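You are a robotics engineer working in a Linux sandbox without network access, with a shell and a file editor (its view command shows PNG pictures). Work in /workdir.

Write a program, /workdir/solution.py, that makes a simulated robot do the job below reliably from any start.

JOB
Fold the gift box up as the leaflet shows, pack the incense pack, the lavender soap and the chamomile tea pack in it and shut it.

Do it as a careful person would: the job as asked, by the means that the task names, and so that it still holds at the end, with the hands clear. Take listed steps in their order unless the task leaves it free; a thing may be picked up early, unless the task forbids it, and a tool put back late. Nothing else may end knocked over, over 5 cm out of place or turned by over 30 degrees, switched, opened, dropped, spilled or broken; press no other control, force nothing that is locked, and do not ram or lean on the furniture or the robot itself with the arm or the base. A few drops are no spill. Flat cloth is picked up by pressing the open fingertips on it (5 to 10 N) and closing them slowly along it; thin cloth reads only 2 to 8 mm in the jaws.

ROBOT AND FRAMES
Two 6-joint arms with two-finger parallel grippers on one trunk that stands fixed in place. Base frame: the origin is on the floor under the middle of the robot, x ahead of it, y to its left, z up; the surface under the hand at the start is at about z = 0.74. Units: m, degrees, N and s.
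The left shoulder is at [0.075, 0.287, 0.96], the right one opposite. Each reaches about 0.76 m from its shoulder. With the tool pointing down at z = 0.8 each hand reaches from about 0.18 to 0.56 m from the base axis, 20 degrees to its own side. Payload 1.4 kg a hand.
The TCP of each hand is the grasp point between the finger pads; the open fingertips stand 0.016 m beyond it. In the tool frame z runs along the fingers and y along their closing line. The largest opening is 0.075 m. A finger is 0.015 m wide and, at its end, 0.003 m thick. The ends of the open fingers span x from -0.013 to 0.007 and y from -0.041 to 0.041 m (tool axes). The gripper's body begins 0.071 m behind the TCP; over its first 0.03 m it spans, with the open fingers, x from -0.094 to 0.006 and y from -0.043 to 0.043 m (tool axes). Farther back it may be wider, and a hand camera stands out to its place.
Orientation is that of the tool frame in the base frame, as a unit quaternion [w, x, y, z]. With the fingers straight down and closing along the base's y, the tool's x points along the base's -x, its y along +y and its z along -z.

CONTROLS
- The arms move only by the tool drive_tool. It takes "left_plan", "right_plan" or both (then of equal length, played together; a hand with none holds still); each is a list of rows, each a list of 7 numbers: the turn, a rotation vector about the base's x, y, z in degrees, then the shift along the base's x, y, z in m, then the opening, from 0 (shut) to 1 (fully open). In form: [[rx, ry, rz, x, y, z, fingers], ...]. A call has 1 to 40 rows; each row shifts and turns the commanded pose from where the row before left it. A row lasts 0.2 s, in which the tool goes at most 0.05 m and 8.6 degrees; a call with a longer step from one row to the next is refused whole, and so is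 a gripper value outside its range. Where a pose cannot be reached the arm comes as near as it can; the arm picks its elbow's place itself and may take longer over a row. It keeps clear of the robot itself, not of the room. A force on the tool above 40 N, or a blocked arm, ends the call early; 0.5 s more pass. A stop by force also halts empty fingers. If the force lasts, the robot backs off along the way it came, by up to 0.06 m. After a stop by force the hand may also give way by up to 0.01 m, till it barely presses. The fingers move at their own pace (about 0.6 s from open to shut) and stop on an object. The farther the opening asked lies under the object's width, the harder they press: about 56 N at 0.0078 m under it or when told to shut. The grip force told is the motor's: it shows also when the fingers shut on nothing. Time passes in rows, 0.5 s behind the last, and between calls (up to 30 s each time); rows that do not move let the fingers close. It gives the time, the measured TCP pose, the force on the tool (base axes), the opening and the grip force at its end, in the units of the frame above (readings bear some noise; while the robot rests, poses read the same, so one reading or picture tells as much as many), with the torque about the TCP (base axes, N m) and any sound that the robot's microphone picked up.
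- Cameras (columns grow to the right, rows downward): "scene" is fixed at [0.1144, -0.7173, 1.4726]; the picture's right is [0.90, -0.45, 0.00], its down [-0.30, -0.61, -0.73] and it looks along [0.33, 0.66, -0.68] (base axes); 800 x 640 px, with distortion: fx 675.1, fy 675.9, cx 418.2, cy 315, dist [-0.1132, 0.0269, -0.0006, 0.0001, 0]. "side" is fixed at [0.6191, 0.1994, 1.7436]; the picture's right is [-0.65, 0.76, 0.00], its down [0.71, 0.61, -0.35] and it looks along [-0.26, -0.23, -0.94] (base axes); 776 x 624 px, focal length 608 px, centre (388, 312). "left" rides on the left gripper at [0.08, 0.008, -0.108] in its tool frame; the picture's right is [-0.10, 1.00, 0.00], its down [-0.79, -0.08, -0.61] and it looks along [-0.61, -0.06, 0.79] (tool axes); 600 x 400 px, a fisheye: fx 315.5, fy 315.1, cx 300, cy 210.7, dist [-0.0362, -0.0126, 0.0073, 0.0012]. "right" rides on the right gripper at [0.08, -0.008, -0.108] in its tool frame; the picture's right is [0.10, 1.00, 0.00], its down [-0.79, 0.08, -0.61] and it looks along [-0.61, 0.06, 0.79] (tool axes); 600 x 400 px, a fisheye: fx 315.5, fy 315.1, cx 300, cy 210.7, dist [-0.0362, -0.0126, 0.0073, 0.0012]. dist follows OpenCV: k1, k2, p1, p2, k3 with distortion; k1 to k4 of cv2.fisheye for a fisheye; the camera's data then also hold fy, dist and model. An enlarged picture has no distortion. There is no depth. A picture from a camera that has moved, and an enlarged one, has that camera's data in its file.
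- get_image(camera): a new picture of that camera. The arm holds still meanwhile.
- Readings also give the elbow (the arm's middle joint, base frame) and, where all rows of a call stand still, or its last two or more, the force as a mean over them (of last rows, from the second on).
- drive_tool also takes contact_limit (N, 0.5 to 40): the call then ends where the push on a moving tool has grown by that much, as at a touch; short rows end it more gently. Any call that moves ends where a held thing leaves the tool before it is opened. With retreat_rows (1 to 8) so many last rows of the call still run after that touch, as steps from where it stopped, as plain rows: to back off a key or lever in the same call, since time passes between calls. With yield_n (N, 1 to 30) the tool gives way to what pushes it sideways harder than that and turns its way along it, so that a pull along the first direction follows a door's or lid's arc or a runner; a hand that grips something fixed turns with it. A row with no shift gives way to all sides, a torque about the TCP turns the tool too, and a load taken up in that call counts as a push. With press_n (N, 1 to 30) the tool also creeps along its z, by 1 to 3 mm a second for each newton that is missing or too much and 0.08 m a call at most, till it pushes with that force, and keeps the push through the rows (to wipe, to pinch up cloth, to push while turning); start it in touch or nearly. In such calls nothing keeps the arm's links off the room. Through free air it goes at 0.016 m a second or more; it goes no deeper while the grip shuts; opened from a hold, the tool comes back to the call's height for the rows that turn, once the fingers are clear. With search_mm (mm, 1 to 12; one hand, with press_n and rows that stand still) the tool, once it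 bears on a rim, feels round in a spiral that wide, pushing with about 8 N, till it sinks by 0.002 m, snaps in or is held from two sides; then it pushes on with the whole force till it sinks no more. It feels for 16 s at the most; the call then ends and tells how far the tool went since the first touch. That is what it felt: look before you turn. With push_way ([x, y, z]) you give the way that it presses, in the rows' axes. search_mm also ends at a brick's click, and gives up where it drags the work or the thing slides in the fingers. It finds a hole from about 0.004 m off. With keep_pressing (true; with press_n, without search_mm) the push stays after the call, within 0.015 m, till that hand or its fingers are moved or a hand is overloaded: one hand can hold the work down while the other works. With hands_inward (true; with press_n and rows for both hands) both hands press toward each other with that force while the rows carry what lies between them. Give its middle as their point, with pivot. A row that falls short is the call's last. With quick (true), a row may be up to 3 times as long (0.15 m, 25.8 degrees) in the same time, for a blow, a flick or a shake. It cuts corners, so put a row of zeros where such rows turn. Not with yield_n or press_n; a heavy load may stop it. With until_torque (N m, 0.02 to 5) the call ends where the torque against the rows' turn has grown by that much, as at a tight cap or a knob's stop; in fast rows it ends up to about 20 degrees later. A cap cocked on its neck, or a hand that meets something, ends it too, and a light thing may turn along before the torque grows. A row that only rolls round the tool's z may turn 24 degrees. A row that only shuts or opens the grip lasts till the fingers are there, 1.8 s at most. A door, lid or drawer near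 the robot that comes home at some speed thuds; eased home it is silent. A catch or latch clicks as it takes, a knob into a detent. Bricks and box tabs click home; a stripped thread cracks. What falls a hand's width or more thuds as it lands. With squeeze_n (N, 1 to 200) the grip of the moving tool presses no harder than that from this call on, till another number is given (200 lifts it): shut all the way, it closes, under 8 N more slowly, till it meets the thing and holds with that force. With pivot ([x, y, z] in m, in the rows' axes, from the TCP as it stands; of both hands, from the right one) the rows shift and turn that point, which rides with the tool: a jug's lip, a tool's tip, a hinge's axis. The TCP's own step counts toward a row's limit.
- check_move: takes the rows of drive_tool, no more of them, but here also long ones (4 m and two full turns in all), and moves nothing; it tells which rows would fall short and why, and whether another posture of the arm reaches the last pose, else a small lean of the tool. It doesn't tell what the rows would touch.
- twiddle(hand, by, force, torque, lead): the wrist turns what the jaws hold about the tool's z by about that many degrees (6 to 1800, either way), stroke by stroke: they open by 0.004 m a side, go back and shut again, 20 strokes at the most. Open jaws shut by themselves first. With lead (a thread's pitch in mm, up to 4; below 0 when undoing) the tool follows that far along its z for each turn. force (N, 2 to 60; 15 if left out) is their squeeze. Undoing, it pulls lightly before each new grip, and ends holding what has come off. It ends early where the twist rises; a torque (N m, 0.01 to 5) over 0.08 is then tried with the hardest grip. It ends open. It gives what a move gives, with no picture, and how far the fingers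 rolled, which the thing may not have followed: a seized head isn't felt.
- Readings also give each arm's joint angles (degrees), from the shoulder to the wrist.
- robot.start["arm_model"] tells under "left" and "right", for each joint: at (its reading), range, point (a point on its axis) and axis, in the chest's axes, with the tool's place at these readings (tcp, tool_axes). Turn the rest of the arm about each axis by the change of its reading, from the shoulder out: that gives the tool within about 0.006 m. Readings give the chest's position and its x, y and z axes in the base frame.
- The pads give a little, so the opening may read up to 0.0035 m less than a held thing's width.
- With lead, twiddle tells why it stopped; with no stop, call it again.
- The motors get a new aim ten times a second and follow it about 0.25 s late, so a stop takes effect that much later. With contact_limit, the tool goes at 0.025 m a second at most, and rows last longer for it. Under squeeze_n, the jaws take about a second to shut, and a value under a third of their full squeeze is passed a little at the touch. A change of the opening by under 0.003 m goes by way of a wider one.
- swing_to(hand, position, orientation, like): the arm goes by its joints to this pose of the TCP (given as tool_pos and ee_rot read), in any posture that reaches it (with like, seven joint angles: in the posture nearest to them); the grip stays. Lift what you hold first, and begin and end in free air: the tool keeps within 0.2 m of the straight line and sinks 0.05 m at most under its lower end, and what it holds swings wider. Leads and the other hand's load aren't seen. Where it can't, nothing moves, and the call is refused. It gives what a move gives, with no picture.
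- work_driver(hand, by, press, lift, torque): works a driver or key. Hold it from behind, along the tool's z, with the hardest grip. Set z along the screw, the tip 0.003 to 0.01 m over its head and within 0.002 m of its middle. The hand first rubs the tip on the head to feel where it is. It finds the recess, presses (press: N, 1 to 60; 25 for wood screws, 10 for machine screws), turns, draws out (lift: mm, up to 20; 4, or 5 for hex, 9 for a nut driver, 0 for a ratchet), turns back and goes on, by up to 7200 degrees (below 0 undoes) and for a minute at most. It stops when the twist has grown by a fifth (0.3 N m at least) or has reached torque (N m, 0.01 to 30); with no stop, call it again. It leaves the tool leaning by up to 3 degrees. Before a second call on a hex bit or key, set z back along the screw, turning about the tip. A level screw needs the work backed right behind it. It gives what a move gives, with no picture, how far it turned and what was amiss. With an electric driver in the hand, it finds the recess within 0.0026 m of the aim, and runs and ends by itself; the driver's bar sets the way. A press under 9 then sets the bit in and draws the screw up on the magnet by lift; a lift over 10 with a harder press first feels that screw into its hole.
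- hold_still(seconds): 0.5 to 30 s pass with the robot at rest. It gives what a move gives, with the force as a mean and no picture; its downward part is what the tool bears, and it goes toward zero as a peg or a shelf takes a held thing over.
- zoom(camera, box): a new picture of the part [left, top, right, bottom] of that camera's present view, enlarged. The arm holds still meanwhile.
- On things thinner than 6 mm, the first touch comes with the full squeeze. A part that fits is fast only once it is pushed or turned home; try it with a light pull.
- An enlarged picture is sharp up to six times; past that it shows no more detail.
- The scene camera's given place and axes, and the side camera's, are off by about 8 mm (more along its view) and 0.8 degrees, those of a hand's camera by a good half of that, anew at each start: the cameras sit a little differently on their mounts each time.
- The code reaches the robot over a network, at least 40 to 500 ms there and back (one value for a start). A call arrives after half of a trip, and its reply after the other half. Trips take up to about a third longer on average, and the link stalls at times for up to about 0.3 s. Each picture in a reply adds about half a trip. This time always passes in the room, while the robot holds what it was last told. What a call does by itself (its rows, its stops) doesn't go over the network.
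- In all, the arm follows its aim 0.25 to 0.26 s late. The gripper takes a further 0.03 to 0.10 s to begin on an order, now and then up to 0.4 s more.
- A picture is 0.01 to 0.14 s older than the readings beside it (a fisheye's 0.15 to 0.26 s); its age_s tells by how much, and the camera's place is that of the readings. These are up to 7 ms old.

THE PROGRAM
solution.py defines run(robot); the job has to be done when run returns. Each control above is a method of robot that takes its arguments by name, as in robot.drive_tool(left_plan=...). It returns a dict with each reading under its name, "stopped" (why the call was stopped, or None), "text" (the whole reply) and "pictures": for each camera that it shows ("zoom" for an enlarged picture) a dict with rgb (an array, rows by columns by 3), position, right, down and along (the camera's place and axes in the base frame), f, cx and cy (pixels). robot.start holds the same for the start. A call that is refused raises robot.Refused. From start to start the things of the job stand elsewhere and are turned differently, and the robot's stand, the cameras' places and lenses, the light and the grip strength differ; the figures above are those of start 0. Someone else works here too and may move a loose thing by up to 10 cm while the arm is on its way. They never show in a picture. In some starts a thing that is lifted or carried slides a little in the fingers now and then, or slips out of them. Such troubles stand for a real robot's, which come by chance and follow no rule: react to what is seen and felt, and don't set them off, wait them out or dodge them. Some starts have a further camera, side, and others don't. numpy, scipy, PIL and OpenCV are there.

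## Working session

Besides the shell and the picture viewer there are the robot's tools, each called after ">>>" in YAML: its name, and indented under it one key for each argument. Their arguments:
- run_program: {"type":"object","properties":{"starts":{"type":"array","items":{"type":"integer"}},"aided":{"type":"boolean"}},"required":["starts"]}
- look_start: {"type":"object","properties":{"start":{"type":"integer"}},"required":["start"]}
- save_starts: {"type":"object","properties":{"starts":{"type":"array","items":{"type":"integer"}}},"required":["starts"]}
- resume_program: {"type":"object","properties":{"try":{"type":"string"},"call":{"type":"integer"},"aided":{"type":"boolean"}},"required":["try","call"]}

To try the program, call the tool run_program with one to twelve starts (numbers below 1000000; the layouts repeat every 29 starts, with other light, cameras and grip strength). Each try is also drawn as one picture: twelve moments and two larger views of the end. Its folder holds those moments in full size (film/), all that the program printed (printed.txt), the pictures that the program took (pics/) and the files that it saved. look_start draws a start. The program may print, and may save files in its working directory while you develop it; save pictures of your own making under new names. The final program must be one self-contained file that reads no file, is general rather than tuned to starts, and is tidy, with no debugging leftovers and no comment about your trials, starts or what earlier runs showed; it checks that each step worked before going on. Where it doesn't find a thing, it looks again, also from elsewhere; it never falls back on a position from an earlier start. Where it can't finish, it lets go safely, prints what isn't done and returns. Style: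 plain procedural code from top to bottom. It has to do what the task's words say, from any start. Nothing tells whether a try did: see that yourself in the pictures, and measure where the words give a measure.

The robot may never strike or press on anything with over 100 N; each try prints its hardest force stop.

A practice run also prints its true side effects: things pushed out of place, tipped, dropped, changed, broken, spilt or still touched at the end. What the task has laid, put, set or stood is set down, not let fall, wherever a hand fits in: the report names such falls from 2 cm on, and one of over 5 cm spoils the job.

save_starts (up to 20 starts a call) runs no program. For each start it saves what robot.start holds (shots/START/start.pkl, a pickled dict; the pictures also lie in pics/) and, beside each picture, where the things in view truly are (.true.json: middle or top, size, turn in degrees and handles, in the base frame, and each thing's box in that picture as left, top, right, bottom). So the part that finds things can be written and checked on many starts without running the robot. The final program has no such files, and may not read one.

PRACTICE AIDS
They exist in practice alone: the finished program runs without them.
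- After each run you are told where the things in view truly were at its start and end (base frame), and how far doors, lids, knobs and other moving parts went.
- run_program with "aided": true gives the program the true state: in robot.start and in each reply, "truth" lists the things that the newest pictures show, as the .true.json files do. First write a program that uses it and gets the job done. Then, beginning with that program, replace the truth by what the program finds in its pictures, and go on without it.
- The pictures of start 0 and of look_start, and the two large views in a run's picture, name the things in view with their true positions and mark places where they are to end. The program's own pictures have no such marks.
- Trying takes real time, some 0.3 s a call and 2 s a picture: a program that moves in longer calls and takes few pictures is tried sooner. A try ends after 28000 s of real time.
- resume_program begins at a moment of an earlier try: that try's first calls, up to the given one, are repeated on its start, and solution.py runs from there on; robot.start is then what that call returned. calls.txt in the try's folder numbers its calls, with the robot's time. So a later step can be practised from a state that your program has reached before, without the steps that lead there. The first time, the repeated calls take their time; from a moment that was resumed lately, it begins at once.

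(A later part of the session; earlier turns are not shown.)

>>> run_program:
  starts: [29,30,31,35,43,45,46,48,66,71,74,121]
  aided: true

```text
start 29: the program ran to its end; ended at 932 s after 434 calls; force stops 0; side effects: none; picture: runs/071_start29/film.png
truly, at the start (base frame, m): gift box middle [0.364, -0.056, 0.741], turned 33.0 degrees; incense pack middle [0.469, -0.406, 0.75], turned 24.0 degrees; gift box inside top [0.363, -0.055, 0.743], turned 33.0 degrees; lavender soap middle [0.507, 0.303, 0.75], turned 108.0 degrees; chamomile tea pack middle [0.577, 0.122, 0.75], turned -52.0 degrees; gift box left side middle [0.267, -0.119, 0.741], turned to 0.0 degrees (shut 90.0, open 0.0); gift box left front ear middle [0.325, -0.209, 0.741], turned to -0.0 degrees (shut 90.0, open 0.0); gift box front wall middle [0.421, -0.145, 0.741], turned to -0.0 degrees (shut 90.0, open 0.0); gift box left back ear middle [0.21, -0.03, 0.741], turned to 0.0 degrees (shut 90.0, open 0.0); gift box wall top middle [0.436, -0.168, 0.741], turned to -0.0 degrees (shut 90.0, open 0.0); gift box inner wall middle [0.451, -0.191, 0.741], turned to 0.0 degrees (shut 90.0, open 0.0); gift box back wall middle [0.306, 0.033, 0.741], turned to -0.0 degrees (shut 90.0, open 0.0); gift box right side middle [0.461, 0.007, 0.741], turned to 0.0 degrees (shut 90.0, open 0.0); gift box right front ear middle [0.519, -0.084, 0.741], turned to -0.0 degrees (shut 90.0, open 0.0); gift box left lid wing middle [0.162, 0.063, 0.741], turned to 0.0 degrees (shut 90.0, open 0.0); gift box right back ear middle [0.404, 0.095, 0.741], turned to 0.0 degrees (shut 90.0, open 0.0)
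truly, at the end (base frame, m): gift box middle [0.375, -0.042, 0.741], turned 13.0 degrees; incense pack middle [0.364, 0.011, 0.753], turned 13.0 degrees; gift box inside top [0.375, -0.04, 0.743], turned 13.0 degrees; lavender soap middle [0.418, -0.047, 0.753], turned 103.0 degrees; chamomile tea pack middle [0.346, -0.064, 0.753], turned -77.0 degrees; gift box left front ear middle [0.332, -0.132, 0.766], turned to 89.6 degrees (shut 90.0, open 0.0); gift box wall top middle [0.393, -0.118, 0.79], turned to 82.3 degrees (shut 90.0, open 0.0); gift box front wall middle [0.393, -0.122, 0.766], turned to 89.5 degrees (shut 90.0, open 0.0); gift box inner wall middle [0.392, -0.115, 0.767], turned to 96.8 degrees (shut 90.0, open 0.0); gift box lid flap middle [0.391, -0.11, 0.764], turned to 85.1 degrees (shut 90.0, open 0.0); gift box left side middle [0.286, -0.062, 0.766], turned to 89.8 degrees (shut 90.0, open 0.0); gift box left lid wing middle [0.289, -0.056, 0.768], turned to 89.2 degrees (shut 90.0, open 0.0); gift box right front ear middle [0.454, -0.105, 0.766], turned to 89.6 degrees (shut 90.0, open 0.0); gift box lid middle [0.374, -0.035, 0.787], turned to 94.7 degrees (shut 90.0, open 0.0); gift box back wall middle [0.357, 0.039, 0.766], turned to 87.5 degrees (shut 90.0, open 0.0); gift box left back ear middle [0.295, 0.021, 0.766], turned to 89.4 degrees (shut 90.0, open 0.0)
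truly, parts that move: gift box left side turns from 90 (shut) to 0 (open) degrees: 0 at the start, 0 to 148.5 on the way, 89.8 at the end; gift box left front ear turns from 90 (shut) to 0 (open) degrees: -0 at the start, -28.9 to 148 on the way, 89.6 at the end; gift box front wall turns from 90 (shut) to 0 (open) degrees: -0 at the start, -2.6 to 90.6 on the way, 89.5 at the end; gift box left back ear turns from 90 (shut) to 0 (open) degrees: 0 at the start, -29.5 to 149.8 on the way, 89.4 at the end; gift box wall top turns from 90 (shut) to 0 (open) degrees: -0 at the start, -0.1 to 98.1 on the way, 82.3 at the end; gift box inner wall turns from 90 (shut) to 0 (open) degrees: 0 at the start, 0 to 108.1 on the way, 96.8 at the end; gift box back wall turns from 90 (shut) to 0 (open) degrees: -0 at the start, -4.6 to 90.5 on the way, 87.5 at the end; gift box right side turns from 90 (shut) to 0 (open) degrees: 0 at the start, 0 to 146.8 on the way, 89.6 at the end
The gift box is folded, packed and shut.

start 30: the program ran to its end; ended at 1162 s after 491 calls; force stops 0; side effects: none; picture: runs/071_start30/film.png
truly, at the start (base frame, m): gift box middle [0.319, -0.168, 0.741], turned 20.0 degrees; incense pack middle [0.575, -0.393, 0.75], turned 175.0 degrees; gift box inside top [0.318, -0.167, 0.743], turned 20.0 degrees; lavender soap middle [0.322, 0.242, 0.75], turned -42.0 degrees; chamomile tea pack middle [0.468, 0.146, 0.75], turned 41.0 degrees; gift box lid middle [0.247, 0.025, 0.741], turned to 0.0 degrees (shut 90.0, open 0.0); gift box front wall middle [0.356, -0.267, 0.741], turned to -0.0 degrees (shut 90.0, open 0.0); gift box wall top middle [0.365, -0.293, 0.741], turned to -0.0 degrees (shut 90.0, open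 0.0); gift box inner wall middle [0.375, -0.318, 0.741], turned to 0.0 degrees (shut 90.0, open 0.0); gift box right lid wing middle [0.345, 0.065, 0.741], turned to 0.0 degrees (shut 90.0, open 0.0); gift box back wall middle [0.282, -0.069, 0.741], turned to -0.0 degrees (shut 90.0, open 0.0); gift box lid flap middle [0.214, 0.115, 0.741], turned to 0.0 degrees (shut 90.0, open 0.0); gift box left front ear middle [0.248, -0.309, 0.741], turned to -0.0 degrees (shut 90.0, open 0.0); gift box right front ear middle [0.465, -0.229, 0.741], turned to -0.0 degrees (shut 90.0, open 0.0); gift box left lid wing middle [0.147, -0.008, 0.741], turned to 0.0 degrees (shut 90.0, open 0.0); gift box right back ear middle [0.391, -0.029, 0.741], turned to 0.0 degrees (shut 90.0, open 0.0)
truly, at the end (base frame, m): gift box middle [0.369, -0.039, 0.741], turned 14.0 degrees; incense pack middle [0.36, 0.016, 0.753], turned -166.0 degrees; gift box inside top [0.369, -0.037, 0.743], turned 14.0 degrees; lavender soap middle [0.408, -0.044, 0.753], turned -76.0 degrees; chamomile tea pack middle [0.339, -0.062, 0.753], turned -76.0 degrees; gift box left front ear middle [0.327, -0.13, 0.766], turned to 89.6 degrees (shut 90.0, open 0.0); gift box wall top middle [0.388, -0.115, 0.79], turned to 79.9 degrees (shut 90.0, open 0.0); gift box front wall middle [0.389, -0.118, 0.766], turned to 89.5 degrees (shut 90.0, open 0.0); gift box inner wall middle [0.387, -0.111, 0.767], turned to 99.1 degrees (shut 90.0, open 0.0); gift box lid flap middle [0.386, -0.107, 0.764], turned to 85.2 degrees (shut 90.0, open 0.0); gift box left side middle [0.28, -0.06, 0.766], turned to 89.6 degrees (shut 90.0, open 0.0); gift box left lid wing middle [0.283, -0.055, 0.768], turned to 89.1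 degrees (shut 90.0, open 0.0); gift box right front ear middle [0.448, -0.1, 0.766], turned to 89.6 degrees (shut 90.0, open 0.0); gift box lid middle [0.368, -0.032, 0.787], turned to 94.6 degrees (shut 90.0, open 0.0); gift box back wall middle [0.35, 0.042, 0.766], turned to 87.5 degrees (shut 90.0, open 0.0); gift box right back ear middle [0.414, 0.053, 0.766], turned to 89.4 degrees (shut 90.0, open 0.0)
truly, parts that move: gift box lid turns from 90 (shut) to 0 (open) degrees: 0 at the start, -0.8 to 94.6 on the way, 94.6 at the end; gift box front wall turns from 90 (shut) to 0 (open) degrees: -0 at the start, -1.8 to 90.6 on the way, 89.5 at the end; gift box wall top turns from 90 (shut) to 0 (open) degrees: -0 at the start, -0.2 to 97.9 on the way, 79.9 at the end; gift box inner wall turns from 90 (shut) to 0 (open) degrees: 0 at the start, 0 to 110.2 on the way, 99.1 at the end; gift box right lid wing turns from 90 (shut) to 0 (open) degrees: 0 at the start, -0.8 to 153.6 on the way, 87.8 at the end; gift box back wall turns from 90 (shut) to 0 (open) degrees: -0 at the start, -2.9 to 87.5 on the way, 87.5 at the end; gift box lid flap turns from 90 (shut) to 0 (open) degrees: 0 at the start, -18.9 to 126.4 on the way, 85.2 at the end; gift box left front ear turns from 90 (shut) to 0 (open) degrees: -0 at the start, -27 to 149.1 on the way, 89.6 at the end
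The gift box is folded, packed and shut.

start 31: the program ran to its end; ended at 1140 s after 501 calls; force stops 0; side effects: none; picture: runs/071_start31/film.png
truly, at the start (base frame, m): gift box middle [0.264, -0.024, 0.741], turned 17.0 degrees; incense pack middle [0.617, -0.342, 0.75], turned 22.0 degrees; gift box inside top [0.263, -0.023, 0.743], turned 17.0 degrees; lavender soap middle [0.484, 0.299, 0.75], turned -2.0 degrees; chamomile tea pack middle [0.359, 0.354, 0.75], turned -130.0 degrees; gift box front wall middle [0.295, -0.125, 0.741], turned to -0.0 degrees (shut 90.0, open 0.0); gift box right lid wing middle [0.302, 0.207, 0.741], turned to 0.0 degrees (shut 90.0, open 0.0); gift box wall top middle [0.304, -0.151, 0.741], turned to -0.0 degrees (shut 90.0, open 0.0); gift box inner wall middle [0.312, -0.177, 0.741], turned to -0.0 degrees (shut 90.0, open 0.0); gift box right front ear middle [0.406, -0.092, 0.741], turned to -0.0 degrees (shut 90.0, open 0.0); gift box right side middle [0.374, 0.01, 0.741], turned to 0.0 degrees (shut 90.0, open 0.0); gift box right back ear middle [0.343, 0.111, 0.741], turned to 0.0 degrees (shut 90.0, open 0.0); gift box left front ear middle [0.186, -0.161, 0.741], turned to -0.0 degrees (shut 90.0, open 0.0); gift box lid middle [0.202, 0.173, 0.741], turned to -0.0 degrees (shut 90.0, open 0.0); gift box left side middle [0.153, -0.059, 0.741], turned to 0.0 degrees (shut 90.0, open 0.0); gift box lid flap middle [0.173, 0.264, 0.741], turned to 0.0 degrees (shut 90.0, open 0.0)
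truly, at the end (base frame, m): gift box middle [0.378, -0.037, 0.741], turned 13.0 degrees; incense pack middle [0.371, 0.017, 0.753], turned 12.0 degrees; gift box inside top [0.377, -0.036, 0.743], turned 13.0 degrees; lavender soap middle [0.418, -0.043, 0.753], turned -78.0 degrees; chamomile tea pack middle [0.345, -0.059, 0.753], turned 101.0 degrees; gift box left front ear middle [0.334, -0.127, 0.766], turned to 89.6 degrees (shut 90.0, open 0.0); gift box wall top middle [0.395, -0.114, 0.79], turned to 80.5 degrees (shut 90.0, open 0.0); gift box front wall middle [0.395, -0.117, 0.766], turned to 89.5 degrees (shut 90.0, open 0.0); gift box inner wall middle [0.394, -0.11, 0.767], turned to 98.5 degrees (shut 90.0, open 0.0); gift box lid flap middle [0.393, -0.106, 0.768], turned to 86.3 degrees (shut 90.0, open 0.0); gift box left side middle [0.288, -0.057, 0.766], turned to 89.4 degrees (shut 90.0, open 0.0); gift box left lid wing middle [0.291, -0.052, 0.77], turned to 87.8 degrees (shut 90.0, open 0.0); gift box right front ear middle [0.456, -0.1, 0.766], turned to 89.6 degrees (shut 90.0, open 0.0); gift box lid middle [0.376, -0.03, 0.788], turned to 93.4 degrees (shut 90.0, open 0.0); gift box back wall middle [0.36, 0.043, 0.766], turned to 87.4 degrees (shut 90.0, open 0.0); gift box right back ear middle [0.424, 0.053, 0.766], turned to 89.4 degrees (shut 90.0, open 0.0)
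truly, parts that move: gift box front wall turns from 90 (shut) to 0 (open) degrees: -0 at the start, -1.4 to 90.6 on the way, 89.5 at the end; gift box right lid wing turns from 90 (shut) to 0 (open) degrees: 0 at the start, 0 to 152.5 on the way, 88.1 at the end; gift box wall top turns from 90 (shut) to 0 (open) degrees: -0 at the start, -0.1 to 97.8 on the way, 80.5 at the end; gift box inner wall turns from 90 (shut) to 0 (open) degrees: -0 at the start, -0.1 to 107.5 on the way, 98.5 at the end; gift box right front ear turns from 90 (shut) to 0 (open) degrees: -0 at the start, -25 to 149.7 on the way, 89.6 at the end; gift box right side turns from 90 (shut) to 0 (open) degrees: 0 at the start, 0 to 146.7 on the way, 89.4 at the end; gift box right back ear turns from 90 (shut) to 0 (open) degrees: 0 at the start, -25.4 to 148.2 on the way, 89.4 at the end; gift box left front ear turns from 90 (shut) to 0 (open) degrees: -0 at the start, -25.8 to 149.4 on the way, 89.6 at the end
The gift box is folded, packed and shut.

start 35: the program ran to its end; ended at 1293 s after 516 calls; force stops 0; side effects: none; picture: runs/071_start35/film.png
truly, at the start (base frame, m): gift box middle [0.309, -0.069, 0.741], turned 22.0 degrees; incense pack middle [0.638, -0.322, 0.75], turned 168.0 degrees; gift box inside top [0.309, -0.067, 0.743], turned 22.0 degrees; lavender soap middle [0.229, 0.347, 0.75], turned -73.0 degrees; chamomile tea pack middle [0.466, 0.374, 0.75], turned -74.0 degrees; gift box front wall middle [0.35, -0.166, 0.741], turned to -0.0 degrees (shut 90.0, open 0.0); gift box wall top middle [0.36, -0.192, 0.741], turned to -0.0 degrees (shut 90.0, open 0.0); gift box inner wall middle [0.371, -0.217, 0.741], turned to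 0.0 degrees (shut 90.0, open 0.0); gift box left side middle [0.203, -0.113, 0.741], turned to 0.0 degrees (shut 90.0, open 0.0); gift box left front ear middle [0.244, -0.212, 0.741], turned to -0.0 degrees (shut 90.0, open 0.0); gift box right side middle [0.416, -0.024, 0.741], turned to 0.0 degrees (shut 90.0, open 0.0); gift box right front ear middle [0.457, -0.124, 0.741], turned to -0.0 degrees (shut 90.0, open 0.0); gift box right lid wing middle [0.327, 0.165, 0.741], turned to 0.0 degrees (shut 90.0, open 0.0); gift box back wall middle [0.269, 0.029, 0.741], turned to -0.0 degrees (shut 90.0, open 0.0); gift box lid middle [0.231, 0.122, 0.741], turned to 0.0 degrees (shut 90.0, open 0.0); gift box left back ear middle [0.163, -0.015, 0.741], turned to 0.0 degrees (shut 90.0, open 0.0)
truly, at the end (base frame, m): gift box middle [0.376, -0.049, 0.741], turned 10.0 degrees; incense pack middle [0.367, 0.005, 0.753], turned -170.0 degrees; gift box inside top [0.376, -0.047, 0.743], turned 10.0 degrees; lavender soap middle [0.419, -0.062, 0.753], turned -81.0 degrees; chamomile tea pack middle [0.345, -0.077, 0.753], turned -81.0 degrees; gift box left front ear middle [0.328, -0.137, 0.766], turned to 89.6 degrees (shut 90.0, open 0.0); gift box wall top middle [0.389, -0.127, 0.79], turned to 80.7 degrees (shut 90.0, open 0.0); gift box front wall middle [0.39, -0.13, 0.766], turned to 89.5 degrees (shut 90.0, open 0.0); gift box inner wall middle [0.389, -0.123, 0.767], turned to 98.4 degrees (shut 90.0, open 0.0); gift box lid flap middle [0.388, -0.118, 0.764], turned to 85.2 degrees (shut 90.0, open 0.0); gift box left side middle [0.286, -0.064, 0.766], turned to 89.6 degrees (shut 90.0, open 0.0); gift box left lid wing middle [0.289, -0.059, 0.768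], turned to 88.1 degrees (shut 90.0, open 0.0); gift box right front ear middle [0.451, -0.116, 0.766], turned to 89.6 degrees (shut 90.0, open 0.0); gift box lid middle [0.375, -0.042, 0.787], turned to 94.6 degrees (shut 90.0, open 0.0); gift box back wall middle [0.362, 0.032, 0.766], turned to 87.5 degrees (shut 90.0, open 0.0); gift box left back ear middle [0.299, 0.017, 0.766], turned to 89.4 degrees (shut 90.0, open 0.0)
truly, parts that move: gift box front wall turns from 90 (shut) to 0 (open) degrees: -0 at the start, -2.7 to 90.6 on the way, 89.5 at the end; gift box wall top turns from 90 (shut) to 0 (open) degrees: -0 at the start, -0.1 to 97.2 on the way, 80.7 at the end; gift box inner wall turns from 90 (shut) to 0 (open) degrees: 0 at the start, 0 to 110 on the way, 98.4 at the end; gift box left side turns from 90 (shut) to 0 (open) degrees: 0 at the start, 0 to 147.5 on the way, 89.6 at the end; gift box left front ear turns from 90 (shut) to 0 (open) degrees: -0 at the start, -27.3 to 148.4 on the way, 89.6 at the end; gift box right side turns from 90 (shut) to 0 (open) degrees: 0 at the start, 0 to 148.7 on the way, 89.7 at the end; gift box right front ear turns from 90 (shut) to 0 (open) degrees: -0 at the start, -29.8 to 149.5 on the way, 89.6 at the end; gift box right lid wing turns from 90 (shut) to 0 (open) degrees: 0 at the start, 0 to 154 on the way, 88.8 at the end
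pack the lavender soap: the box has been moved
The gift box is folded, packed and shut.

start 43: the program ran to its end; ended at 1115 s after 472 calls; force stops 0; side effects: none; picture: runs/071_start43/film.png
truly, at the start (base frame, m): gift box middle [0.376, -0.025, 0.741], turned 38.0 degrees; incense pack middle [0.407, -0.29, 0.75], turned -155.0 degrees; gift box inside top [0.375, -0.023, 0.743], turned 38.0 degrees; lavender soap middle [0.623, 0.206, 0.75], turned -23.0 degrees; chamomile tea pack middle [0.477, 0.365, 0.75], turned -57.0 degrees; gift box left side middle [0.285, -0.096, 0.741], turned to 0.0 degrees (shut 90.0, open 0.0); gift box left front ear middle [0.352, -0.18, 0.741], turned to -0.0 degrees (shut 90.0, open 0.0); gift box front wall middle [0.441, -0.108, 0.741], turned to -0.0 degrees (shut 90.0, open 0.0); gift box left back ear middle [0.22, -0.014, 0.741], turned to 0.0 degrees (shut 90.0, open 0.0); gift box wall top middle [0.458, -0.129, 0.741], turned to -0.0 degrees (shut 90.0, open 0.0); gift box lid middle [0.248, 0.137, 0.741], turned to -0.0 degrees (shut 90.0, open 0.0); gift box right lid wing middle [0.329, 0.205, 0.741], turned to 0.0 degrees (shut 90.0, open 0.0); gift box back wall middle [0.31, 0.058, 0.741], turned to -0.0 degrees (shut 90.0, open 0.0); gift box inner wall middle [0.475, -0.15, 0.741], turned to -0.0 degrees (shut 90.0, open 0.0); gift box right back ear middle [0.401, 0.13, 0.741], turned to 0.0 degrees (shut 90.0, open 0.0); gift box lid flap middle [0.188, 0.213, 0.741], turned to 0.0 degrees (shut 90.0, open 0.0)
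truly, at the end (base frame, m): gift box middle [0.38, -0.05, 0.741], turned 10.0 degrees; incense pack middle [0.367, 0.002, 0.753], turned -170.0 degrees; gift box inside top [0.38, -0.049, 0.743], turned 10.0 degrees; lavender soap middle [0.42, -0.058, 0.753], turned -80.0 degrees; chamomile tea pack middle [0.346, -0.077, 0.753], turned -80.0 degrees; gift box wall top middle [0.393, -0.128, 0.79], turned to 80.1 degrees (shut 90.0, open 0.0); gift box front wall middle [0.394, -0.131, 0.766], turned to 89.5 degrees (shut 90.0, open 0.0); gift box inner wall middle [0.393, -0.124, 0.767], turned to 98.9 degrees (shut 90.0, open 0.0); gift box lid flap middle [0.392, -0.119, 0.764], turned to 85.2 degrees (shut 90.0, open 0.0); gift box left side middle [0.29, -0.066, 0.766], turned to 89.6 degrees (shut 90.0, open 0.0); gift box left lid wing middle [0.293, -0.06, 0.768], turned to 87.8 degrees (shut 90.0, open 0.0); gift box right front ear middle [0.455, -0.117, 0.766], turned to 89.6 degrees (shut 90.0, open 0.0); gift box lid middle [0.379, -0.043, 0.787], turned to 94.6 degrees (shut 90.0, open 0.0); gift box back wall middle [0.366, 0.031, 0.766], turned to 87.5 degrees (shut 90.0, open 0.0); gift box left back ear middle [0.303, 0.016, 0.766], turned to 89.4 degrees (shut 90.0, open 0.0); gift box right back ear middle [0.431, 0.038, 0.766], turned to 89.4 degrees (shut 90.0, open 0.0)
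truly, parts that move: gift box left side turns from 90 (shut) to 0 (open) degrees: 0 at the start, 0 to 145.7 on the way, 89.6 at the end; gift box left front ear turns from 90 (shut) to 0 (open) degrees: -0 at the start, -22 to 148.2 on the way, 89.6 at the end; gift box front wall turns from 90 (shut) to 0 (open) degrees: -0 at the start, -4.4 to 90.6 on the way, 89.5 at the end; gift box left back ear turns from 90 (shut) to 0 (open) degrees: 0 at the start, -22.4 to 148.7 on the way, 89.4 at the end; gift box wall top turns from 90 (shut) to 0 (open) degrees: -0 at the start, -0.1 to 98.2 on the way, 80.1 at the end; gift box lid turns from 90 (shut) to 0 (open) degrees: -0 at the start, -0.7 to 94.6 on the way, 94.6 at the end; gift box right lid wing turns from 90 (shut) to 0 (open) degrees: 0 at the start, 0 to 154.8 on the way, 89.6 at the end; gift box back wall turns from 90 (shut) to 0 (open) degrees: -0 at the start, -1.6 to 90.5 on the way, 87.5 at the end
The gift box is folded, packed and shut.

start 45: the program ran to its end; ended at 1222 s after 503 calls; force stops 1, the hardest at 40 N; side effects: none; picture: runs/071_start45/film.png
truly, at the start (base frame, m): gift box middle [0.312, -0.115, 0.741], turned 15.0 degrees; incense pack middle [0.343, -0.404, 0.75], turned 60.0 degrees; gift box inside top [0.311, -0.114, 0.743], turned 15.0 degrees; lavender soap middle [0.504, 0.176, 0.75], turned 2.0 degrees; chamomile tea pack middle [0.381, 0.228, 0.75], turned 117.0 degrees; gift box lid middle [0.258, 0.084, 0.741], turned to 0.0 degrees (shut 90.0, open 0.0); gift box back wall middle [0.284, -0.013, 0.741], turned to -0.0 degrees (shut 90.0, open 0.0); gift box lid flap middle [0.232, 0.176, 0.741], turned to 0.0 degrees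 (shut 90.0, open 0.0); gift box left lid wing middle [0.155, 0.059, 0.741], turned to 0.0 degrees (shut 90.0, open 0.0); gift box right lid wing middle [0.358, 0.114, 0.741], turned to 0.0 degrees (shut 90.0, open 0.0); gift box left back ear middle [0.173, -0.044, 0.741], turned to 0.0 degrees (shut 90.0, open 0.0); gift box right back ear middle [0.395, 0.016, 0.741], turned to 0.0 degrees (shut 90.0, open 0.0); gift box front wall middle [0.339, -0.217, 0.741], turned to -0.0 degrees (shut 90.0, open 0.0); gift box left side middle [0.2, -0.146, 0.741], turned to 0.0 degrees (shut 90.0, open 0.0); gift box wall top middle [0.347, -0.244, 0.741], turned to -0.0 degrees (shut 90.0, open 0.0); gift box left front ear middle [0.228, -0.249, 0.741], turned to -0.0 degrees (shut 90.0, open 0.0)
truly, at the end (base frame, m): gift box middle [0.375, -0.042, 0.741], turned 13.0 degrees; incense pack middle [0.364, 0.013, 0.753], turned 13.0 degrees; gift box inside top [0.374, -0.041, 0.743], turned 13.0 degrees; lavender soap middle [0.418, -0.048, 0.753], turned -78.0 degrees; chamomile tea pack middle [0.341, -0.063, 0.753], turned 103.0 degrees; gift box left front ear middle [0.332, -0.133, 0.766], turned to 89.6 degrees (shut 90.0, open 0.0); gift box wall top middle [0.393, -0.119, 0.79], turned to 80.0 degrees (shut 90.0, open 0.0); gift box front wall middle [0.393, -0.122, 0.766], turned to 89.5 degrees (shut 90.0, open 0.0); gift box inner wall middle [0.392, -0.115, 0.767], turned to 99.0 degrees (shut 90.0, open 0.0); gift box lid flap middle [0.391, -0.111, 0.764], turned to 85.1 degrees (shut 90.0, open 0.0); gift box left side middle [0.285, -0.063, 0.766], turned to 89.7 degrees (shut 90.0, open 0.0); gift box left lid wing middle [0.289, -0.058, 0.768],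 turned to 88.9 degrees (shut 90.0, open 0.0); gift box lid middle [0.373, -0.035, 0.787], turned to 94.7 degrees (shut 90.0, open 0.0); gift box back wall middle [0.356, 0.038, 0.766], turned to 87.5 degrees (shut 90.0, open 0.0); gift box right back ear middle [0.42, 0.049, 0.766], turned to 89.4 degrees (shut 90.0, open 0.0); gift box left back ear middle [0.294, 0.019, 0.766], turned to 89.4 degrees (shut 90.0, open 0.0)
truly, parts that move: gift box lid turns from 90 (shut) to 0 (open) degrees: 0 at the start, -1 to 94.7 on the way, 94.7 at the end; gift box back wall turns from 90 (shut) to 0 (open) degrees: -0 at the start, -2.8 to 90.5 on the way, 87.5 at the end; gift box lid flap turns from 90 (shut) to 0 (open) degrees: 0 at the start, -16.3 to 125.4 on the way, 85.1 at the end; gift box left lid wing turns from 90 (shut) to 0 (open) degrees: 0 at the start, -0.1 to 154.8 on the way, 88.9 at the end; gift box right lid wing turns from 90 (shut) to 0 (open) degrees: 0 at the start, 0 to 154.9 on the way, 88.7 at the end; gift box left back ear turns from 90 (shut) to 0 (open) degrees: 0 at the start, -28.7 to 147.8 on the way, 89.4 at the end; gift box right back ear turns from 90 (shut) to 0 (open) degrees: 0 at the start, -31.3 to 147.2 on the way, 89.4 at the end; gift box front wall turns from 90 (shut) to 0 (open) degrees: -0 at the start, -1.8 to 90.6 on the way, 89.5 at the end
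The gift box is folded, packed and shut.

start 46: the program ran to its end; ended at 727 s after 379 calls; force stops 2, the hardest at 40 N; side effects: none; picture: runs/071_start46/film.png
truly, at the start (base frame, m): gift box middle [0.437, -0.092, 0.741], turned 13.0 degrees; incense pack middle [0.551, -0.36, 0.75], turned 59.0 degrees; gift box inside top [0.437, -0.091, 0.743], turned 13.0 degrees; lavender soap middle [0.644, 0.256, 0.75], turned 103.0 degrees; chamomile tea pack middle [0.477, 0.294, 0.75], turned 168.0 degrees; gift box left side middle [0.325, -0.119, 0.741], turned to 0.0 degrees (shut 90.0, open 0.0); gift box left lid wing middle [0.287, 0.087, 0.741], turned to 0.0 degrees (shut 90.0, open 0.0); gift box left front ear middle [0.35, -0.223, 0.741], turned to -0.0 degrees (shut 90.0, open 0.0); gift box lid middle [0.39, 0.108, 0.741], turned to 0.0 degrees (shut 90.0, open 0.0); gift box lid flap middle [0.368, 0.202, 0.741], turned to 0.0 degrees (shut 90.0, open 0.0); gift box front wall middle [0.462, -0.195, 0.741], turned to -0.0 degrees (shut 90.0, open 0.0); gift box wall top middle [0.468, -0.222, 0.741], turned to -0.0 degrees (shut 90.0, open 0.0); gift box left back ear middle [0.301, -0.016, 0.741], turned to 0.0 degrees (shut 90.0, open 0.0); gift box back wall middle [0.413, 0.011, 0.741], turned to -0.0 degrees (shut 90.0, open 0.0); gift box inner wall middle [0.474, -0.248, 0.741], turned to 0.0 degrees (shut 90.0, open 0.0); gift box right lid wing middle [0.492, 0.136, 0.741], turned to 0.0 degrees (shut 90.0, open 0.0)
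truly, at the end (base frame, m): gift box middle [0.414, -0.1, 0.741], turned 1.0 degrees; incense pack middle [0.579, -0.401, 0.75], turned -11.0 degrees; gift box inside top [0.414, -0.098, 0.743], turned 1.0 degrees; lavender soap middle [0.612, 0.31, 0.75], turned 177.0 degrees; chamomile tea pack middle [0.489, 0.337, 0.75], turned -173.0 degrees; gift box left front ear middle [0.302, -0.21, 0.75], turned to -0.1 degrees (shut 90.0, open 0.0); gift box inner wall middle [0.417, -0.26, 0.742], turned to 0.0 degrees (shut 90.0, open 0.0); gift box wall top middle [0.417, -0.233, 0.742], turned to -0.0 degrees (shut 90.0, open 0.0); gift box lid flap middle [0.408, 0.202, 0.742], turned to 0.1 degrees (shut 90.0, open 0.0); gift box front wall middle [0.416, -0.205, 0.742], turned to 0.0 degrees (shut 90.0, open 0.0); gift box left side middle [0.3, -0.102, 0.75], turned to 20.8 degrees (shut 90.0, open 0.0); gift box left lid wing middle [0.304, 0.107, 0.742], turned to 0.3 degrees (shut 90.0, open 0.0); gift box right front ear middle [0.521, -0.201, 0.765], turned to -28.2 degrees (shut 90.0, open 0.0); gift box lid middle [0.41, 0.107, 0.742], turned to -0.0 degrees (shut 90.0, open 0.0); gift box right side middle [0.505, -0.098, 0.766], turned to 89.6 degrees (shut 90.0, open 0.0); gift box right lid wing middle [0.515, 0.112, 0.742], turned to 0.3 degrees (shut 90.0, open 0.0)
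truly, parts that move: gift box left side turns from 90 (shut) to 0 (open) degrees: 0 at the start, 0 to 51.2 on the way, 20.8 at the end; gift box left lid wing turns from 90 (shut) to 0 (open) degrees: 0 at the start, 0 to 0.8 on the way, 0.3 at the end; gift box left front ear turns from 90 (shut) to 0 (open) degrees: -0 at the start, -2.4 to 0.2 on the way, -0.1 at the end; gift box lid turns from 90 (shut) to 0 (open) degrees: 0 at the start, -0.2 to 0.3 on the way, -0 at the end; gift box lid flap turns from 90 (shut) to 0 (open) degrees: 0 at the start, 0 to 0.1 on the way, 0.1 at the end; gift box front wall turns from 90 (shut) to 0 (open) degrees: -0 at the start, -3.5 to 0.5 on the way, 0 at the end; gift box wall top turns from 90 (shut) to 0 (open) degrees: -0 at the start, -0.1 to 0.4 on the way, -0 at the end; gift box left back ear turns from 90 (shut) to 0 (open) degrees: 0 at the start, 0 to 6.2 on the way, 1 at the end
fold the near side up: the arm cannot follow its path
fold the near side up: the arm cannot follow its path
fold the near side up: the arm met something
fold the near side up: the fingers missed the side
Not done: fold the near side up; fold the ears in; fold and lock the front wall; raise the back wall; fold the near wing; fold the far wing; fold the flap; set the box down for packing; pack the incense pack; pack the lavender soap; pack the chamomile tea pack; shut the lid

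start 48: the program ran to its end; ended at 1039 s after 501 calls; force stops 0; side effects: none; picture: runs/071_start48/film.png
truly, at the start (base frame, m): gift box middle [0.299, -0.202, 0.741], turned -7.0 degrees; incense pack middle [0.407, -0.483, 0.75], turned -87.0 degrees; gift box inside top [0.299, -0.2, 0.743], turned -7.0 degrees; lavender soap middle [0.55, -0.018, 0.75], turned -85.0 degrees; chamomile tea pack middle [0.399, 0.216, 0.75], turned 176.0 degrees; gift box front wall middle [0.286, -0.307, 0.741], turned to -0.0 degrees (shut 90.0, open 0.0); gift box wall top middle [0.283, -0.334, 0.741], turned to -0.0 degrees (shut 90.0, open 0.0); gift box inner wall middle [0.279, -0.361, 0.741], turned to 0.0 degrees (shut 90.0, open 0.0); gift box right front ear middle [0.4, -0.323, 0.741], turned to -0.0 degrees (shut 90.0, open 0.0); gift box right side middle [0.414, -0.216, 0.741], turned to 0.0 degrees (shut 90.0, open 0.0); gift box left front ear middle [0.171, -0.294, 0.741], turned to -0.0 degrees (shut 90.0, open 0.0); gift box left side middle [0.184, -0.188, 0.741], turned to 0.0 degrees (shut 90.0, open 0.0); gift box back wall middle [0.312, -0.097, 0.741], turned to -0.0 degrees (shut 90.0, open 0.0); gift box right back ear middle [0.426, -0.111, 0.741], turned to 0.0 degrees (shut 90.0, open 0.0); gift box lid flap middle [0.335, 0.098, 0.741], turned to 0.0 degrees (shut 90.0, open 0.0); gift box left back ear middle [0.197, -0.083, 0.741], turned to 0.0 degrees (shut 90.0, open 0.0)
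truly, at the end (base frame, m): gift box middle [0.378, -0.036, 0.741], turned 12.0 degrees; incense pack middle [0.369, 0.019, 0.753], turned 12.0 degrees; gift box inside top [0.377, -0.035, 0.743], turned 12.0 degrees; lavender soap middle [0.419, -0.044, 0.753], turned -77.0 degrees; chamomile tea pack middle [0.345, -0.055, 0.753], turned 101.0 degrees; gift box left front ear middle [0.333, -0.126, 0.765], turned to 89.6 degrees (shut 90.0, open 0.0); gift box wall top middle [0.394, -0.113, 0.79], turned to 79.6 degrees (shut 90.0, open 0.0); gift box front wall middle [0.394, -0.116, 0.766], turned to 89.5 degrees (shut 90.0, open 0.0); gift box inner wall middle [0.393, -0.11, 0.767], turned to 99.4 degrees (shut 90.0, open 0.0); gift box lid flap middle [0.392, -0.105, 0.763], turned to 84.8 degrees (shut 90.0, open 0.0); gift box left side middle [0.288, -0.055, 0.766], turned to 90.1 degrees (shut 90.0, open 0.0); gift box left lid wing middle [0.291, -0.049, 0.768], turned to 88.5 degrees (shut 90.0, open 0.0); gift box right front ear middle [0.455, -0.1, 0.766], turned to 89.6 degrees (shut 90.0, open 0.0); gift box back wall middle [0.361, 0.045, 0.766], turned to 87.5 degrees (shut 90.0, open 0.0); gift box lid middle [0.376, -0.029, 0.786], turned to 94.9 degrees (shut 90.0, open 0.0); gift box left back ear middle [0.299, 0.027, 0.765], turned to 89.4 degrees (shut 90.0, open 0.0)
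truly, parts that move: gift box front wall turns from 90 (shut) to 0 (open) degrees: -0 at the start, -1.7 to 90.7 on the way, 89.5 at the end; gift box wall top turns from 90 (shut) to 0 (open) degrees: -0 at the start, -0.1 to 97.1 on the way, 79.6 at the end; gift box inner wall turns from 90 (shut) to 0 (open) degrees: 0 at the start, 0 to 111.7 on the way, 99.4 at the end; gift box right front ear turns from 90 (shut) to 0 (open) degrees: -0 at the start, -27.8 to 148.5 on the way, 89.6 at the end; gift box right side turns from 90 (shut) to 0 (open) degrees: 0 at the start, -0.2 to 147.7 on the way, 90 at the end; gift box left front ear turns from 90 (shut) to 0 (open) degrees: -0 at the start, -29.1 to 149.3 on the way, 89.6 at the end; gift box left side turns from 90 (shut) to 0 (open) degrees: 0 at the start, 0 to 148.5 on the way, 90.1 at the end; gift box back wall turns from 90 (shut) to 0 (open) degrees: -0 at the start, -2.5 to 88.8 on the way, 87.5 at the end
The gift box is folded, packed and shut.

start 66: the program ran to its end; ended at 1021 s after 494 calls; force stops 0; side effects: none; picture: runs/071_start66/film.png
truly, at the start (base frame, m): gift box middle [0.466, -0.063, 0.741], turned 0.0 degrees; incense pack middle [0.674, -0.307, 0.75], turned -110.0 degrees; gift box inside top [0.466, -0.062, 0.743], turned 0.0 degrees; lavender soap middle [0.602, 0.245, 0.75], turned -53.0 degrees; chamomile tea pack middle [0.407, 0.349, 0.75], turned 97.0 degrees; gift box left lid wing middle [0.361, 0.146, 0.741], turned to 0.0 degrees (shut 90.0, open 0.0); gift box lid middle [0.466, 0.143, 0.741], turned to 0.0 degrees (shut 90.0, open 0.0); gift box lid flap middle [0.466, 0.239, 0.741], turned to 0.0 degrees (shut 90.0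, open 0.0); gift box left front ear middle [0.35, -0.171, 0.741], turned to -0.0 degrees (shut 90.0, open 0.0); gift box left back ear middle [0.35, 0.042, 0.741], turned to 0.0 degrees (shut 90.0, open 0.0); gift box left side middle [0.35, -0.063, 0.741], turned to 0.0 degrees (shut 90.0, open 0.0); gift box back wall middle [0.466, 0.042, 0.741], turned to -0.0 degrees (shut 90.0, open 0.0); gift box front wall middle [0.465, -0.169, 0.741], turned to -0.0 degrees (shut 90.0, open 0.0); gift box wall top middle [0.465, -0.196, 0.741], turned to -0.0 degrees (shut 90.0, open 0.0); gift box inner wall middle [0.465, -0.223, 0.741], turned to 0.0 degrees (shut 90.0, open 0.0); gift box right lid wing middle [0.571, 0.146, 0.741], turned to 0.0 degrees (shut 90.0, open 0.0)
truly, at the end (base frame, m): gift box middle [0.384, -0.046, 0.741], turned 9.0 degrees; incense pack middle [0.377, 0.007, 0.753], turned -171.0 degrees; gift box inside top [0.384, -0.045, 0.743], turned 9.0 degrees; lavender soap middle [0.424, -0.051, 0.753], turned -82.0 degrees; chamomile tea pack middle [0.348, -0.064, 0.753], turned -81.0 degrees; gift box left front ear middle [0.334, -0.134, 0.766], turned to 89.6 degrees (shut 90.0, open 0.0); gift box wall top middle [0.396, -0.124, 0.79], turned to 80.9 degrees (shut 90.0, open 0.0); gift box lid flap middle [0.395, -0.116, 0.779], turned to 89.4 degrees (shut 90.0, open 0.0); gift box front wall middle [0.397, -0.127, 0.766], turned to 89.5 degrees (shut 90.0, open 0.0); gift box inner wall middle [0.396, -0.12, 0.767], turned to 98.1 degrees (shut 90.0, open 0.0); gift box left lid wing middle [0.297, -0.057, 0.776], turned to 88.3 degrees (shut 90.0, open 0.0); gift box left side middle [0.293, -0.061, 0.766], turned to 88.9 degrees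 (shut 90.0, open 0.0); gift box right front ear middle [0.458, -0.114, 0.766], turned to 89.6 degrees (shut 90.0, open 0.0); gift box lid middle [0.383, -0.039, 0.794], turned to 89.4 degrees (shut 90.0, open 0.0); gift box back wall middle [0.371, 0.035, 0.766], turned to 87.1 degrees (shut 90.0, open 0.0); gift box left back ear middle [0.308, 0.021, 0.766], turned to 89.3 degrees (shut 90.0, open 0.0)
truly, parts that move: gift box left lid wing turns from 90 (shut) to 0 (open) degrees: 0 at the start, -0.5 to 152.3 on the way, 88.3 at the end; gift box lid turns from 90 (shut) to 0 (open) degrees: 0 at the start, -0.7 to 89.4 on the way, 89.4 at the end; gift box lid flap turns from 90 (shut) to 0 (open) degrees: 0 at the start, -16.6 to 118.2 on the way, 89.4 at the end; gift box left front ear turns from 90 (shut) to 0 (open) degrees: -0 at the start, -29.3 to 149.1 on the way, 89.6 at the end; gift box left back ear turns from 90 (shut) to 0 (open) degrees: 0 at the start, -29.9 to 148.7 on the way, 89.3 at the end; gift box left side turns from 90 (shut) to 0 (open) degrees: 0 at the start, 0 to 148.6 on the way, 88.9 at the end; gift box back wall turns from 90 (shut) to 0 (open) degrees: -0 at the start, -2 to 90.5 on the way, 87.1 at the end; gift box front wall turns from 90 (shut) to 0 (open) degrees: -0 at the start, -2.3 to 90.6 on the way, 89.5 at the end
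The gift box is folded, packed and shut.

start 71: the program ran to its end; ended at 1238 s after 536 calls; force stops 0; side effects: none; picture: runs/071_start71/film.png
truly, at the start (base frame, m): gift box middle [0.481, -0.05, 0.741], turned 163.0 degrees; incense pack middle [0.616, -0.328, 0.75], turned 11.0 degrees; gift box inside top [0.481, -0.052, 0.743], turned 163.0 degrees; lavender soap middle [0.322, 0.289, 0.75], turned 126.0 degrees; chamomile tea pack middle [0.553, 0.314, 0.75], turned -132.0 degrees; gift box right back ear middle [0.341, -0.118, 0.741], turned to 0.0 degrees (shut 90.0, open 0.0); gift box right front ear middle [0.401, 0.086, 0.741], turned to -0.0 degrees (shut 90.0, open 0.0); gift box right lid wing middle [0.321, -0.221, 0.741], turned to 0.0 degrees (shut 90.0, open 0.0); gift box right side middle [0.371, -0.017, 0.741], turned to 0.0 degrees (shut 90.0, open 0.0); gift box back wall middle [0.451, -0.152, 0.741], turned to -0.0 degrees (shut 90.0, open 0.0); gift box lid middle [0.423, -0.248, 0.741], turned to 0.0 degrees (shut 90.0, open 0.0); gift box front wall middle [0.512, 0.051, 0.741], turned to -0.0 degrees (shut 90.0, open 0.0); gift box wall top middle [0.52, 0.077, 0.741], turned to -0.0 degrees (shut 90.0, open 0.0); gift box inner wall middle [0.527, 0.103, 0.741], turned to 0.0 degrees (shut 90.0, open 0.0); gift box lid flap middle [0.395, -0.34, 0.741], turned to 0.0 degrees (shut 90.0, open 0.0); gift box left back ear middle [0.562, -0.184, 0.741], turned to 0.0 degrees (shut 90.0, open 0.0)
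truly, at the end (base frame, m): gift box middle [0.383, 0.047, 0.741], turned 171.0 degrees; incense pack middle [0.371, -0.004, 0.753], turned -9.0 degrees; gift box inside top [0.382, 0.045, 0.743], turned 171.0 degrees; lavender soap middle [0.423, 0.057, 0.753], turned 81.0 degrees; chamomile tea pack middle [0.35, 0.066, 0.753], turned 81.0 degrees; gift box right front ear middle [0.333, 0.134, 0.766], turned to 89.6 degrees (shut 90.0, open 0.0); gift box wall top middle [0.395, 0.124, 0.79], turned to 81.6 degrees (shut 90.0, open 0.0); gift box front wall middle [0.395, 0.127, 0.766], turned to 89.5 degrees (shut 90.0, open 0.0); gift box inner wall middle [0.394, 0.12, 0.767], turned to 97.4 degrees (shut 90.0, open 0.0); gift box lid flap middle [0.393, 0.116, 0.764], turned to 84.9 degrees (shut 90.0, open 0.0); gift box right side middle [0.292, 0.061, 0.766], turned to 89.6 degrees (shut 90.0, open 0.0); gift box right lid wing middle [0.295, 0.055, 0.768], turned to 88.3 degrees (shut 90.0, open 0.0); gift box left front ear middle [0.456, 0.115, 0.766], turned to 89.6 degrees (shut 90.0, open 0.0); gift box lid middle [0.382, 0.04, 0.786], turned to 94.8 degrees (shut 90.0, open 0.0); gift box back wall middle [0.37, -0.035, 0.766], turned to 87.5 degrees (shut 90.0, open 0.0); gift box right back ear middle [0.307, -0.021, 0.766], turned to 89.5 degrees (shut 90.0, open 0.0)
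truly, parts that move: gift box right back ear turns from 90 (shut) to 0 (open) degrees: 0 at the start, -27.8 to 148.8 on the way, 89.5 at the end; gift box right front ear turns from 90 (shut) to 0 (open) degrees: -0 at the start, -27.8 to 148.7 on the way, 89.6 at the end; gift box right lid wing turns from 90 (shut) to 0 (open) degrees: 0 at the start, -0.3 to 149.2 on the way, 88.3 at the end; gift box right side turns from 90 (shut) to 0 (open) degrees: 0 at the start, 0 to 148.1 on the way, 89.6 at the end; gift box back wall turns from 90 (shut) to 0 (open) degrees: -0 at the start, -5 to 90.4 on the way, 87.5 at the end; gift box lid turns from 90 (shut) to 0 (open) degrees: 0 at the start, -0.7 to 94.8 on the way, 94.8 at the end; gift box front wall turns from 90 (shut) to 0 (open) degrees: -0 at the start, -3.2 to 90.6 on the way, 89.5 at the end; gift box wall top turns from 90 (shut) to 0 (open) degrees: -0 at the start, -0.1 to 97.7 on the way, 81.6 at the end
clear the lavender soap out of the way: it has come down on something
The gift box is folded, packed and shut.

start 74: the program ran to its end; ended at 1016 s after 496 calls; force stops 1, the hardest at 40 N; side effects: none; picture: runs/071_start74/film.png
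truly, at the start (base frame, m): gift box middle [0.312, -0.115, 0.741], turned 15.0 degrees; incense pack middle [0.343, -0.404, 0.75], turned 60.0 degrees; gift box inside top [0.311, -0.114, 0.743], turned 15.0 degrees; lavender soap middle [0.504, 0.176, 0.75], turned 2.0 degrees; chamomile tea pack middle [0.381, 0.228, 0.75], turned 117.0 degrees; gift box front wall middle [0.339, -0.217, 0.741], turned to -0.0 degrees (shut 90.0, open 0.0); gift box wall top middle [0.347, -0.244, 0.741], turned to -0.0 degrees (shut 90.0, open 0.0); gift box right lid wing middle [0.358, 0.114, 0.741], turned to 0.0 degrees (shut 90.0, open 0.0); gift box lid middle [0.258, 0.084, 0.741], turned to 0.0 degrees (shut 90.0, open 0.0); gift box inner wall middle [0.354, -0.27, 0.741], turned to 0.0 degrees (shut 90.0, open 0.0); gift box lid flap middle [0.232, 0.176, 0.741], turned to 0.0 degrees (shut 90.0, open 0.0); gift box left front ear middle [0.228, -0.249, 0.741], turned to -0.0 degrees (shut 90.0, open 0.0); gift box right front ear middle [0.451, -0.189, 0.741], turned to -0.0 degrees (shut 90.0, open 0.0); gift box right back ear middle [0.395, 0.016, 0.741], turned to 0.0 degrees (shut 90.0, open 0.0); gift box back wall middle [0.284, -0.013, 0.741], turned to -0.0 degrees (shut 90.0, open 0.0); gift box left side middle [0.2, -0.146, 0.741], turned to 0.0 degrees (shut 90.0, open 0.0)
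truly, at the end (base frame, m): gift box middle [0.378, -0.041, 0.741], turned 12.0 degrees; incense pack middle [0.372, 0.012, 0.753], turned 12.0 degrees; gift box inside top [0.378, -0.04, 0.743], turned 12.0 degrees; lavender soap middle [0.417, -0.05, 0.753], turned -78.0 degrees; chamomile tea pack middle [0.346, -0.061, 0.753], turned 101.0 degrees; gift box left front ear middle [0.333, -0.131, 0.766], turned to 89.6 degrees (shut 90.0, open 0.0); gift box wall top middle [0.394, -0.118, 0.79], turned to 79.5 degrees (shut 90.0, open 0.0); gift box front wall middle [0.395, -0.121, 0.766], turned to 89.5 degrees (shut 90.0, open 0.0); gift box inner wall middle [0.393, -0.114, 0.767], turned to 99.5 degrees (shut 90.0, open 0.0); gift box lid flap middle [0.393, -0.11, 0.764], turned to 85.0 degrees (shut 90.0, open 0.0); gift box left side middle [0.288, -0.06, 0.766], turned to 89.8 degrees (shut 90.0, open 0.0); gift box left lid wing middle [0.291, -0.055, 0.768], turned to 87.8 degrees (shut 90.0, open 0.0); gift box right front ear middle [0.455, -0.105, 0.766], turned to 89.6 degrees (shut 90.0, open 0.0); gift box lid middle [0.377, -0.034, 0.786], turned to 94.7 degrees (shut 90.0, open 0.0); gift box back wall middle [0.361, 0.04, 0.766], turned to 87.5 degrees (shut 90.0, open 0.0); gift box left back ear middle [0.299, 0.022, 0.766], turned to 89.4 degrees (shut 90.0, open 0.0)
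truly, parts that move: gift box front wall turns from 90 (shut) to 0 (open) degrees: -0 at the start, -3 to 90.6 on the way, 89.5 at the end; gift box wall top turns from 90 (shut) to 0 (open) degrees: -0 at the start, -0.1 to 97.9 on the way, 79.5 at the end; gift box right lid wing turns from 90 (shut) to 0 (open) degrees: 0 at the start, 0 to 154.5 on the way, 88.5 at the end; gift box lid turns from 90 (shut) to 0 (open) degrees: 0 at the start, -1 to 94.7 on the way, 94.7 at the end; gift box inner wall turns from 90 (shut) to 0 (open) degrees: 0 at the start, 0 to 110.3 on the way, 99.5 at the end; gift box lid flap turns from 90 (shut) to 0 (open) degrees: 0 at the start, -18.2 to 125.1 on the way, 85 at the end; gift box left front ear turns from 90 (shut) to 0 (open) degrees: -0 at the start, -27.8 to 149.5 on the way, 89.6 at the end; gift box right front ear turns from 90 (shut) to 0 (open) degrees: -0 at the start, -35.6 to 148.2 on the way, 89.6 at the end
The gift box is folded, packed and shut.

start 121: the program ran to its end; ended at 954 s after 449 calls; force stops 0; side effects: none; picture: runs/071_start121/film.png
truly, at the start (base frame, m): gift box middle [0.361, -0.039, 0.741], turned 6.0 degrees; incense pack middle [0.547, -0.284, 0.75], turned -116.0 degrees; gift box inside top [0.361, -0.037, 0.743], turned 6.0 degrees; lavender soap middle [0.608, 0.24, 0.75], turned -173.0 degrees; chamomile tea pack middle [0.499, 0.307, 0.75], turned -33.0 degrees; gift box lid middle [0.34, 0.166, 0.741], turned to 0.0 degrees (shut 90.0, open 0.0); gift box left lid wing middle [0.235, 0.159, 0.741], turned to 0.0 degrees (shut 90.0, open 0.0); gift box back wall middle [0.35, 0.066, 0.741], turned to -0.0 degrees (shut 90.0, open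 0.0); gift box front wall middle [0.371, -0.144, 0.741], turned to -0.0 degrees (shut 90.0, open 0.0); gift box left side middle [0.246, -0.051, 0.741], turned to 0.0 degrees (shut 90.0, open 0.0); gift box left front ear middle [0.257, -0.157, 0.741], turned to -0.0 degrees (shut 90.0, open 0.0); gift box wall top middle [0.374, -0.172, 0.741], turned to -0.0 degrees (shut 90.0, open 0.0); gift box left back ear middle [0.236, 0.054, 0.741], turned to 0.0 degrees (shut 90.0, open 0.0); gift box inner wall middle [0.377, -0.198, 0.741], turned to 0.0 degrees (shut 90.0, open 0.0); gift box lid flap middle [0.331, 0.262, 0.741], turned to 0.0 degrees (shut 90.0, open 0.0); gift box right lid wing middle [0.445, 0.18, 0.741], turned to 0.0 degrees (shut 90.0, open 0.0)
truly, at the end (base frame, m): gift box middle [0.378, -0.043, 0.741], turned 13.0 degrees; incense pack middle [0.369, 0.011, 0.753], turned -167.0 degrees; gift box inside top [0.378, -0.041, 0.743], turned 13.0 degrees; lavender soap middle [0.42, -0.046, 0.753], turned 102.0 degrees; chamomile tea pack middle [0.346, -0.066, 0.753], turned -77.0 degrees; gift box left front ear middle [0.334, -0.133, 0.766], turned to 89.6 degrees (shut 90.0, open 0.0); gift box wall top middle [0.395, -0.119, 0.79], turned to 82.8 degrees (shut 90.0, open 0.0); gift box front wall middle [0.396, -0.122, 0.766], turned to 89.4 degrees (shut 90.0, open 0.0); gift box inner wall middle [0.394, -0.115, 0.767], turned to 96.3 degrees (shut 90.0, open 0.0); gift box lid flap middle [0.393, -0.111, 0.763], turned to 84.8 degrees (shut 90.0, open 0.0); gift box left side middle [0.289, -0.063, 0.766], turned to 90.0 degrees (shut 90.0, open 0.0); gift box left lid wing middle [0.291, -0.057, 0.768], turned to 87.9 degrees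 (shut 90.0, open 0.0); gift box lid middle [0.377, -0.036, 0.786], turned to 94.9 degrees (shut 90.0, open 0.0); gift box back wall middle [0.36, 0.038, 0.766], turned to 87.5 degrees (shut 90.0, open 0.0); gift box left back ear middle [0.298, 0.02, 0.765], turned to 89.4 degrees (shut 90.0, open 0.0); gift box right back ear middle [0.424, 0.048, 0.766], turned to 89.4 degrees (shut 90.0, open 0.0)
truly, parts that move: gift box lid turns from 90 (shut) to 0 (open) degrees: 0 at the start, -0.9 to 94.9 on the way, 94.9 at the end; gift box left lid wing turns from 90 (shut) to 0 (open) degrees: 0 at the start, -0.9 to 151.2 on the way, 87.9 at the end; gift box back wall turns from 90 (shut) to 0 (open) degrees: -0 at the start, -2.2 to 90.1 on the way, 87.5 at the end; gift box front wall turns from 90 (shut) to 0 (open) degrees: -0 at the start, -4 to 90.6 on the way, 89.4 at the end; gift box left side turns from 90 (shut) to 0 (open) degrees: 0 at the start, 0 to 148.1 on the way, 90 at the end; gift box left front ear turns from 90 (shut) to 0 (open) degrees: -0 at the start, -27.8 to 149.2 on the way, 89.6 at the end; gift box wall top turns from 90 (shut) to 0 (open) degrees: -0 at the start, -0.1 to 98.2 on the way, 82.8 at the end; gift box left back ear turns from 90 (shut) to 0 (open) degrees: 0 at the start, -27.9 to 147.8 on the way, 89.4 at the end
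The gift box is folded, packed and shut.
```

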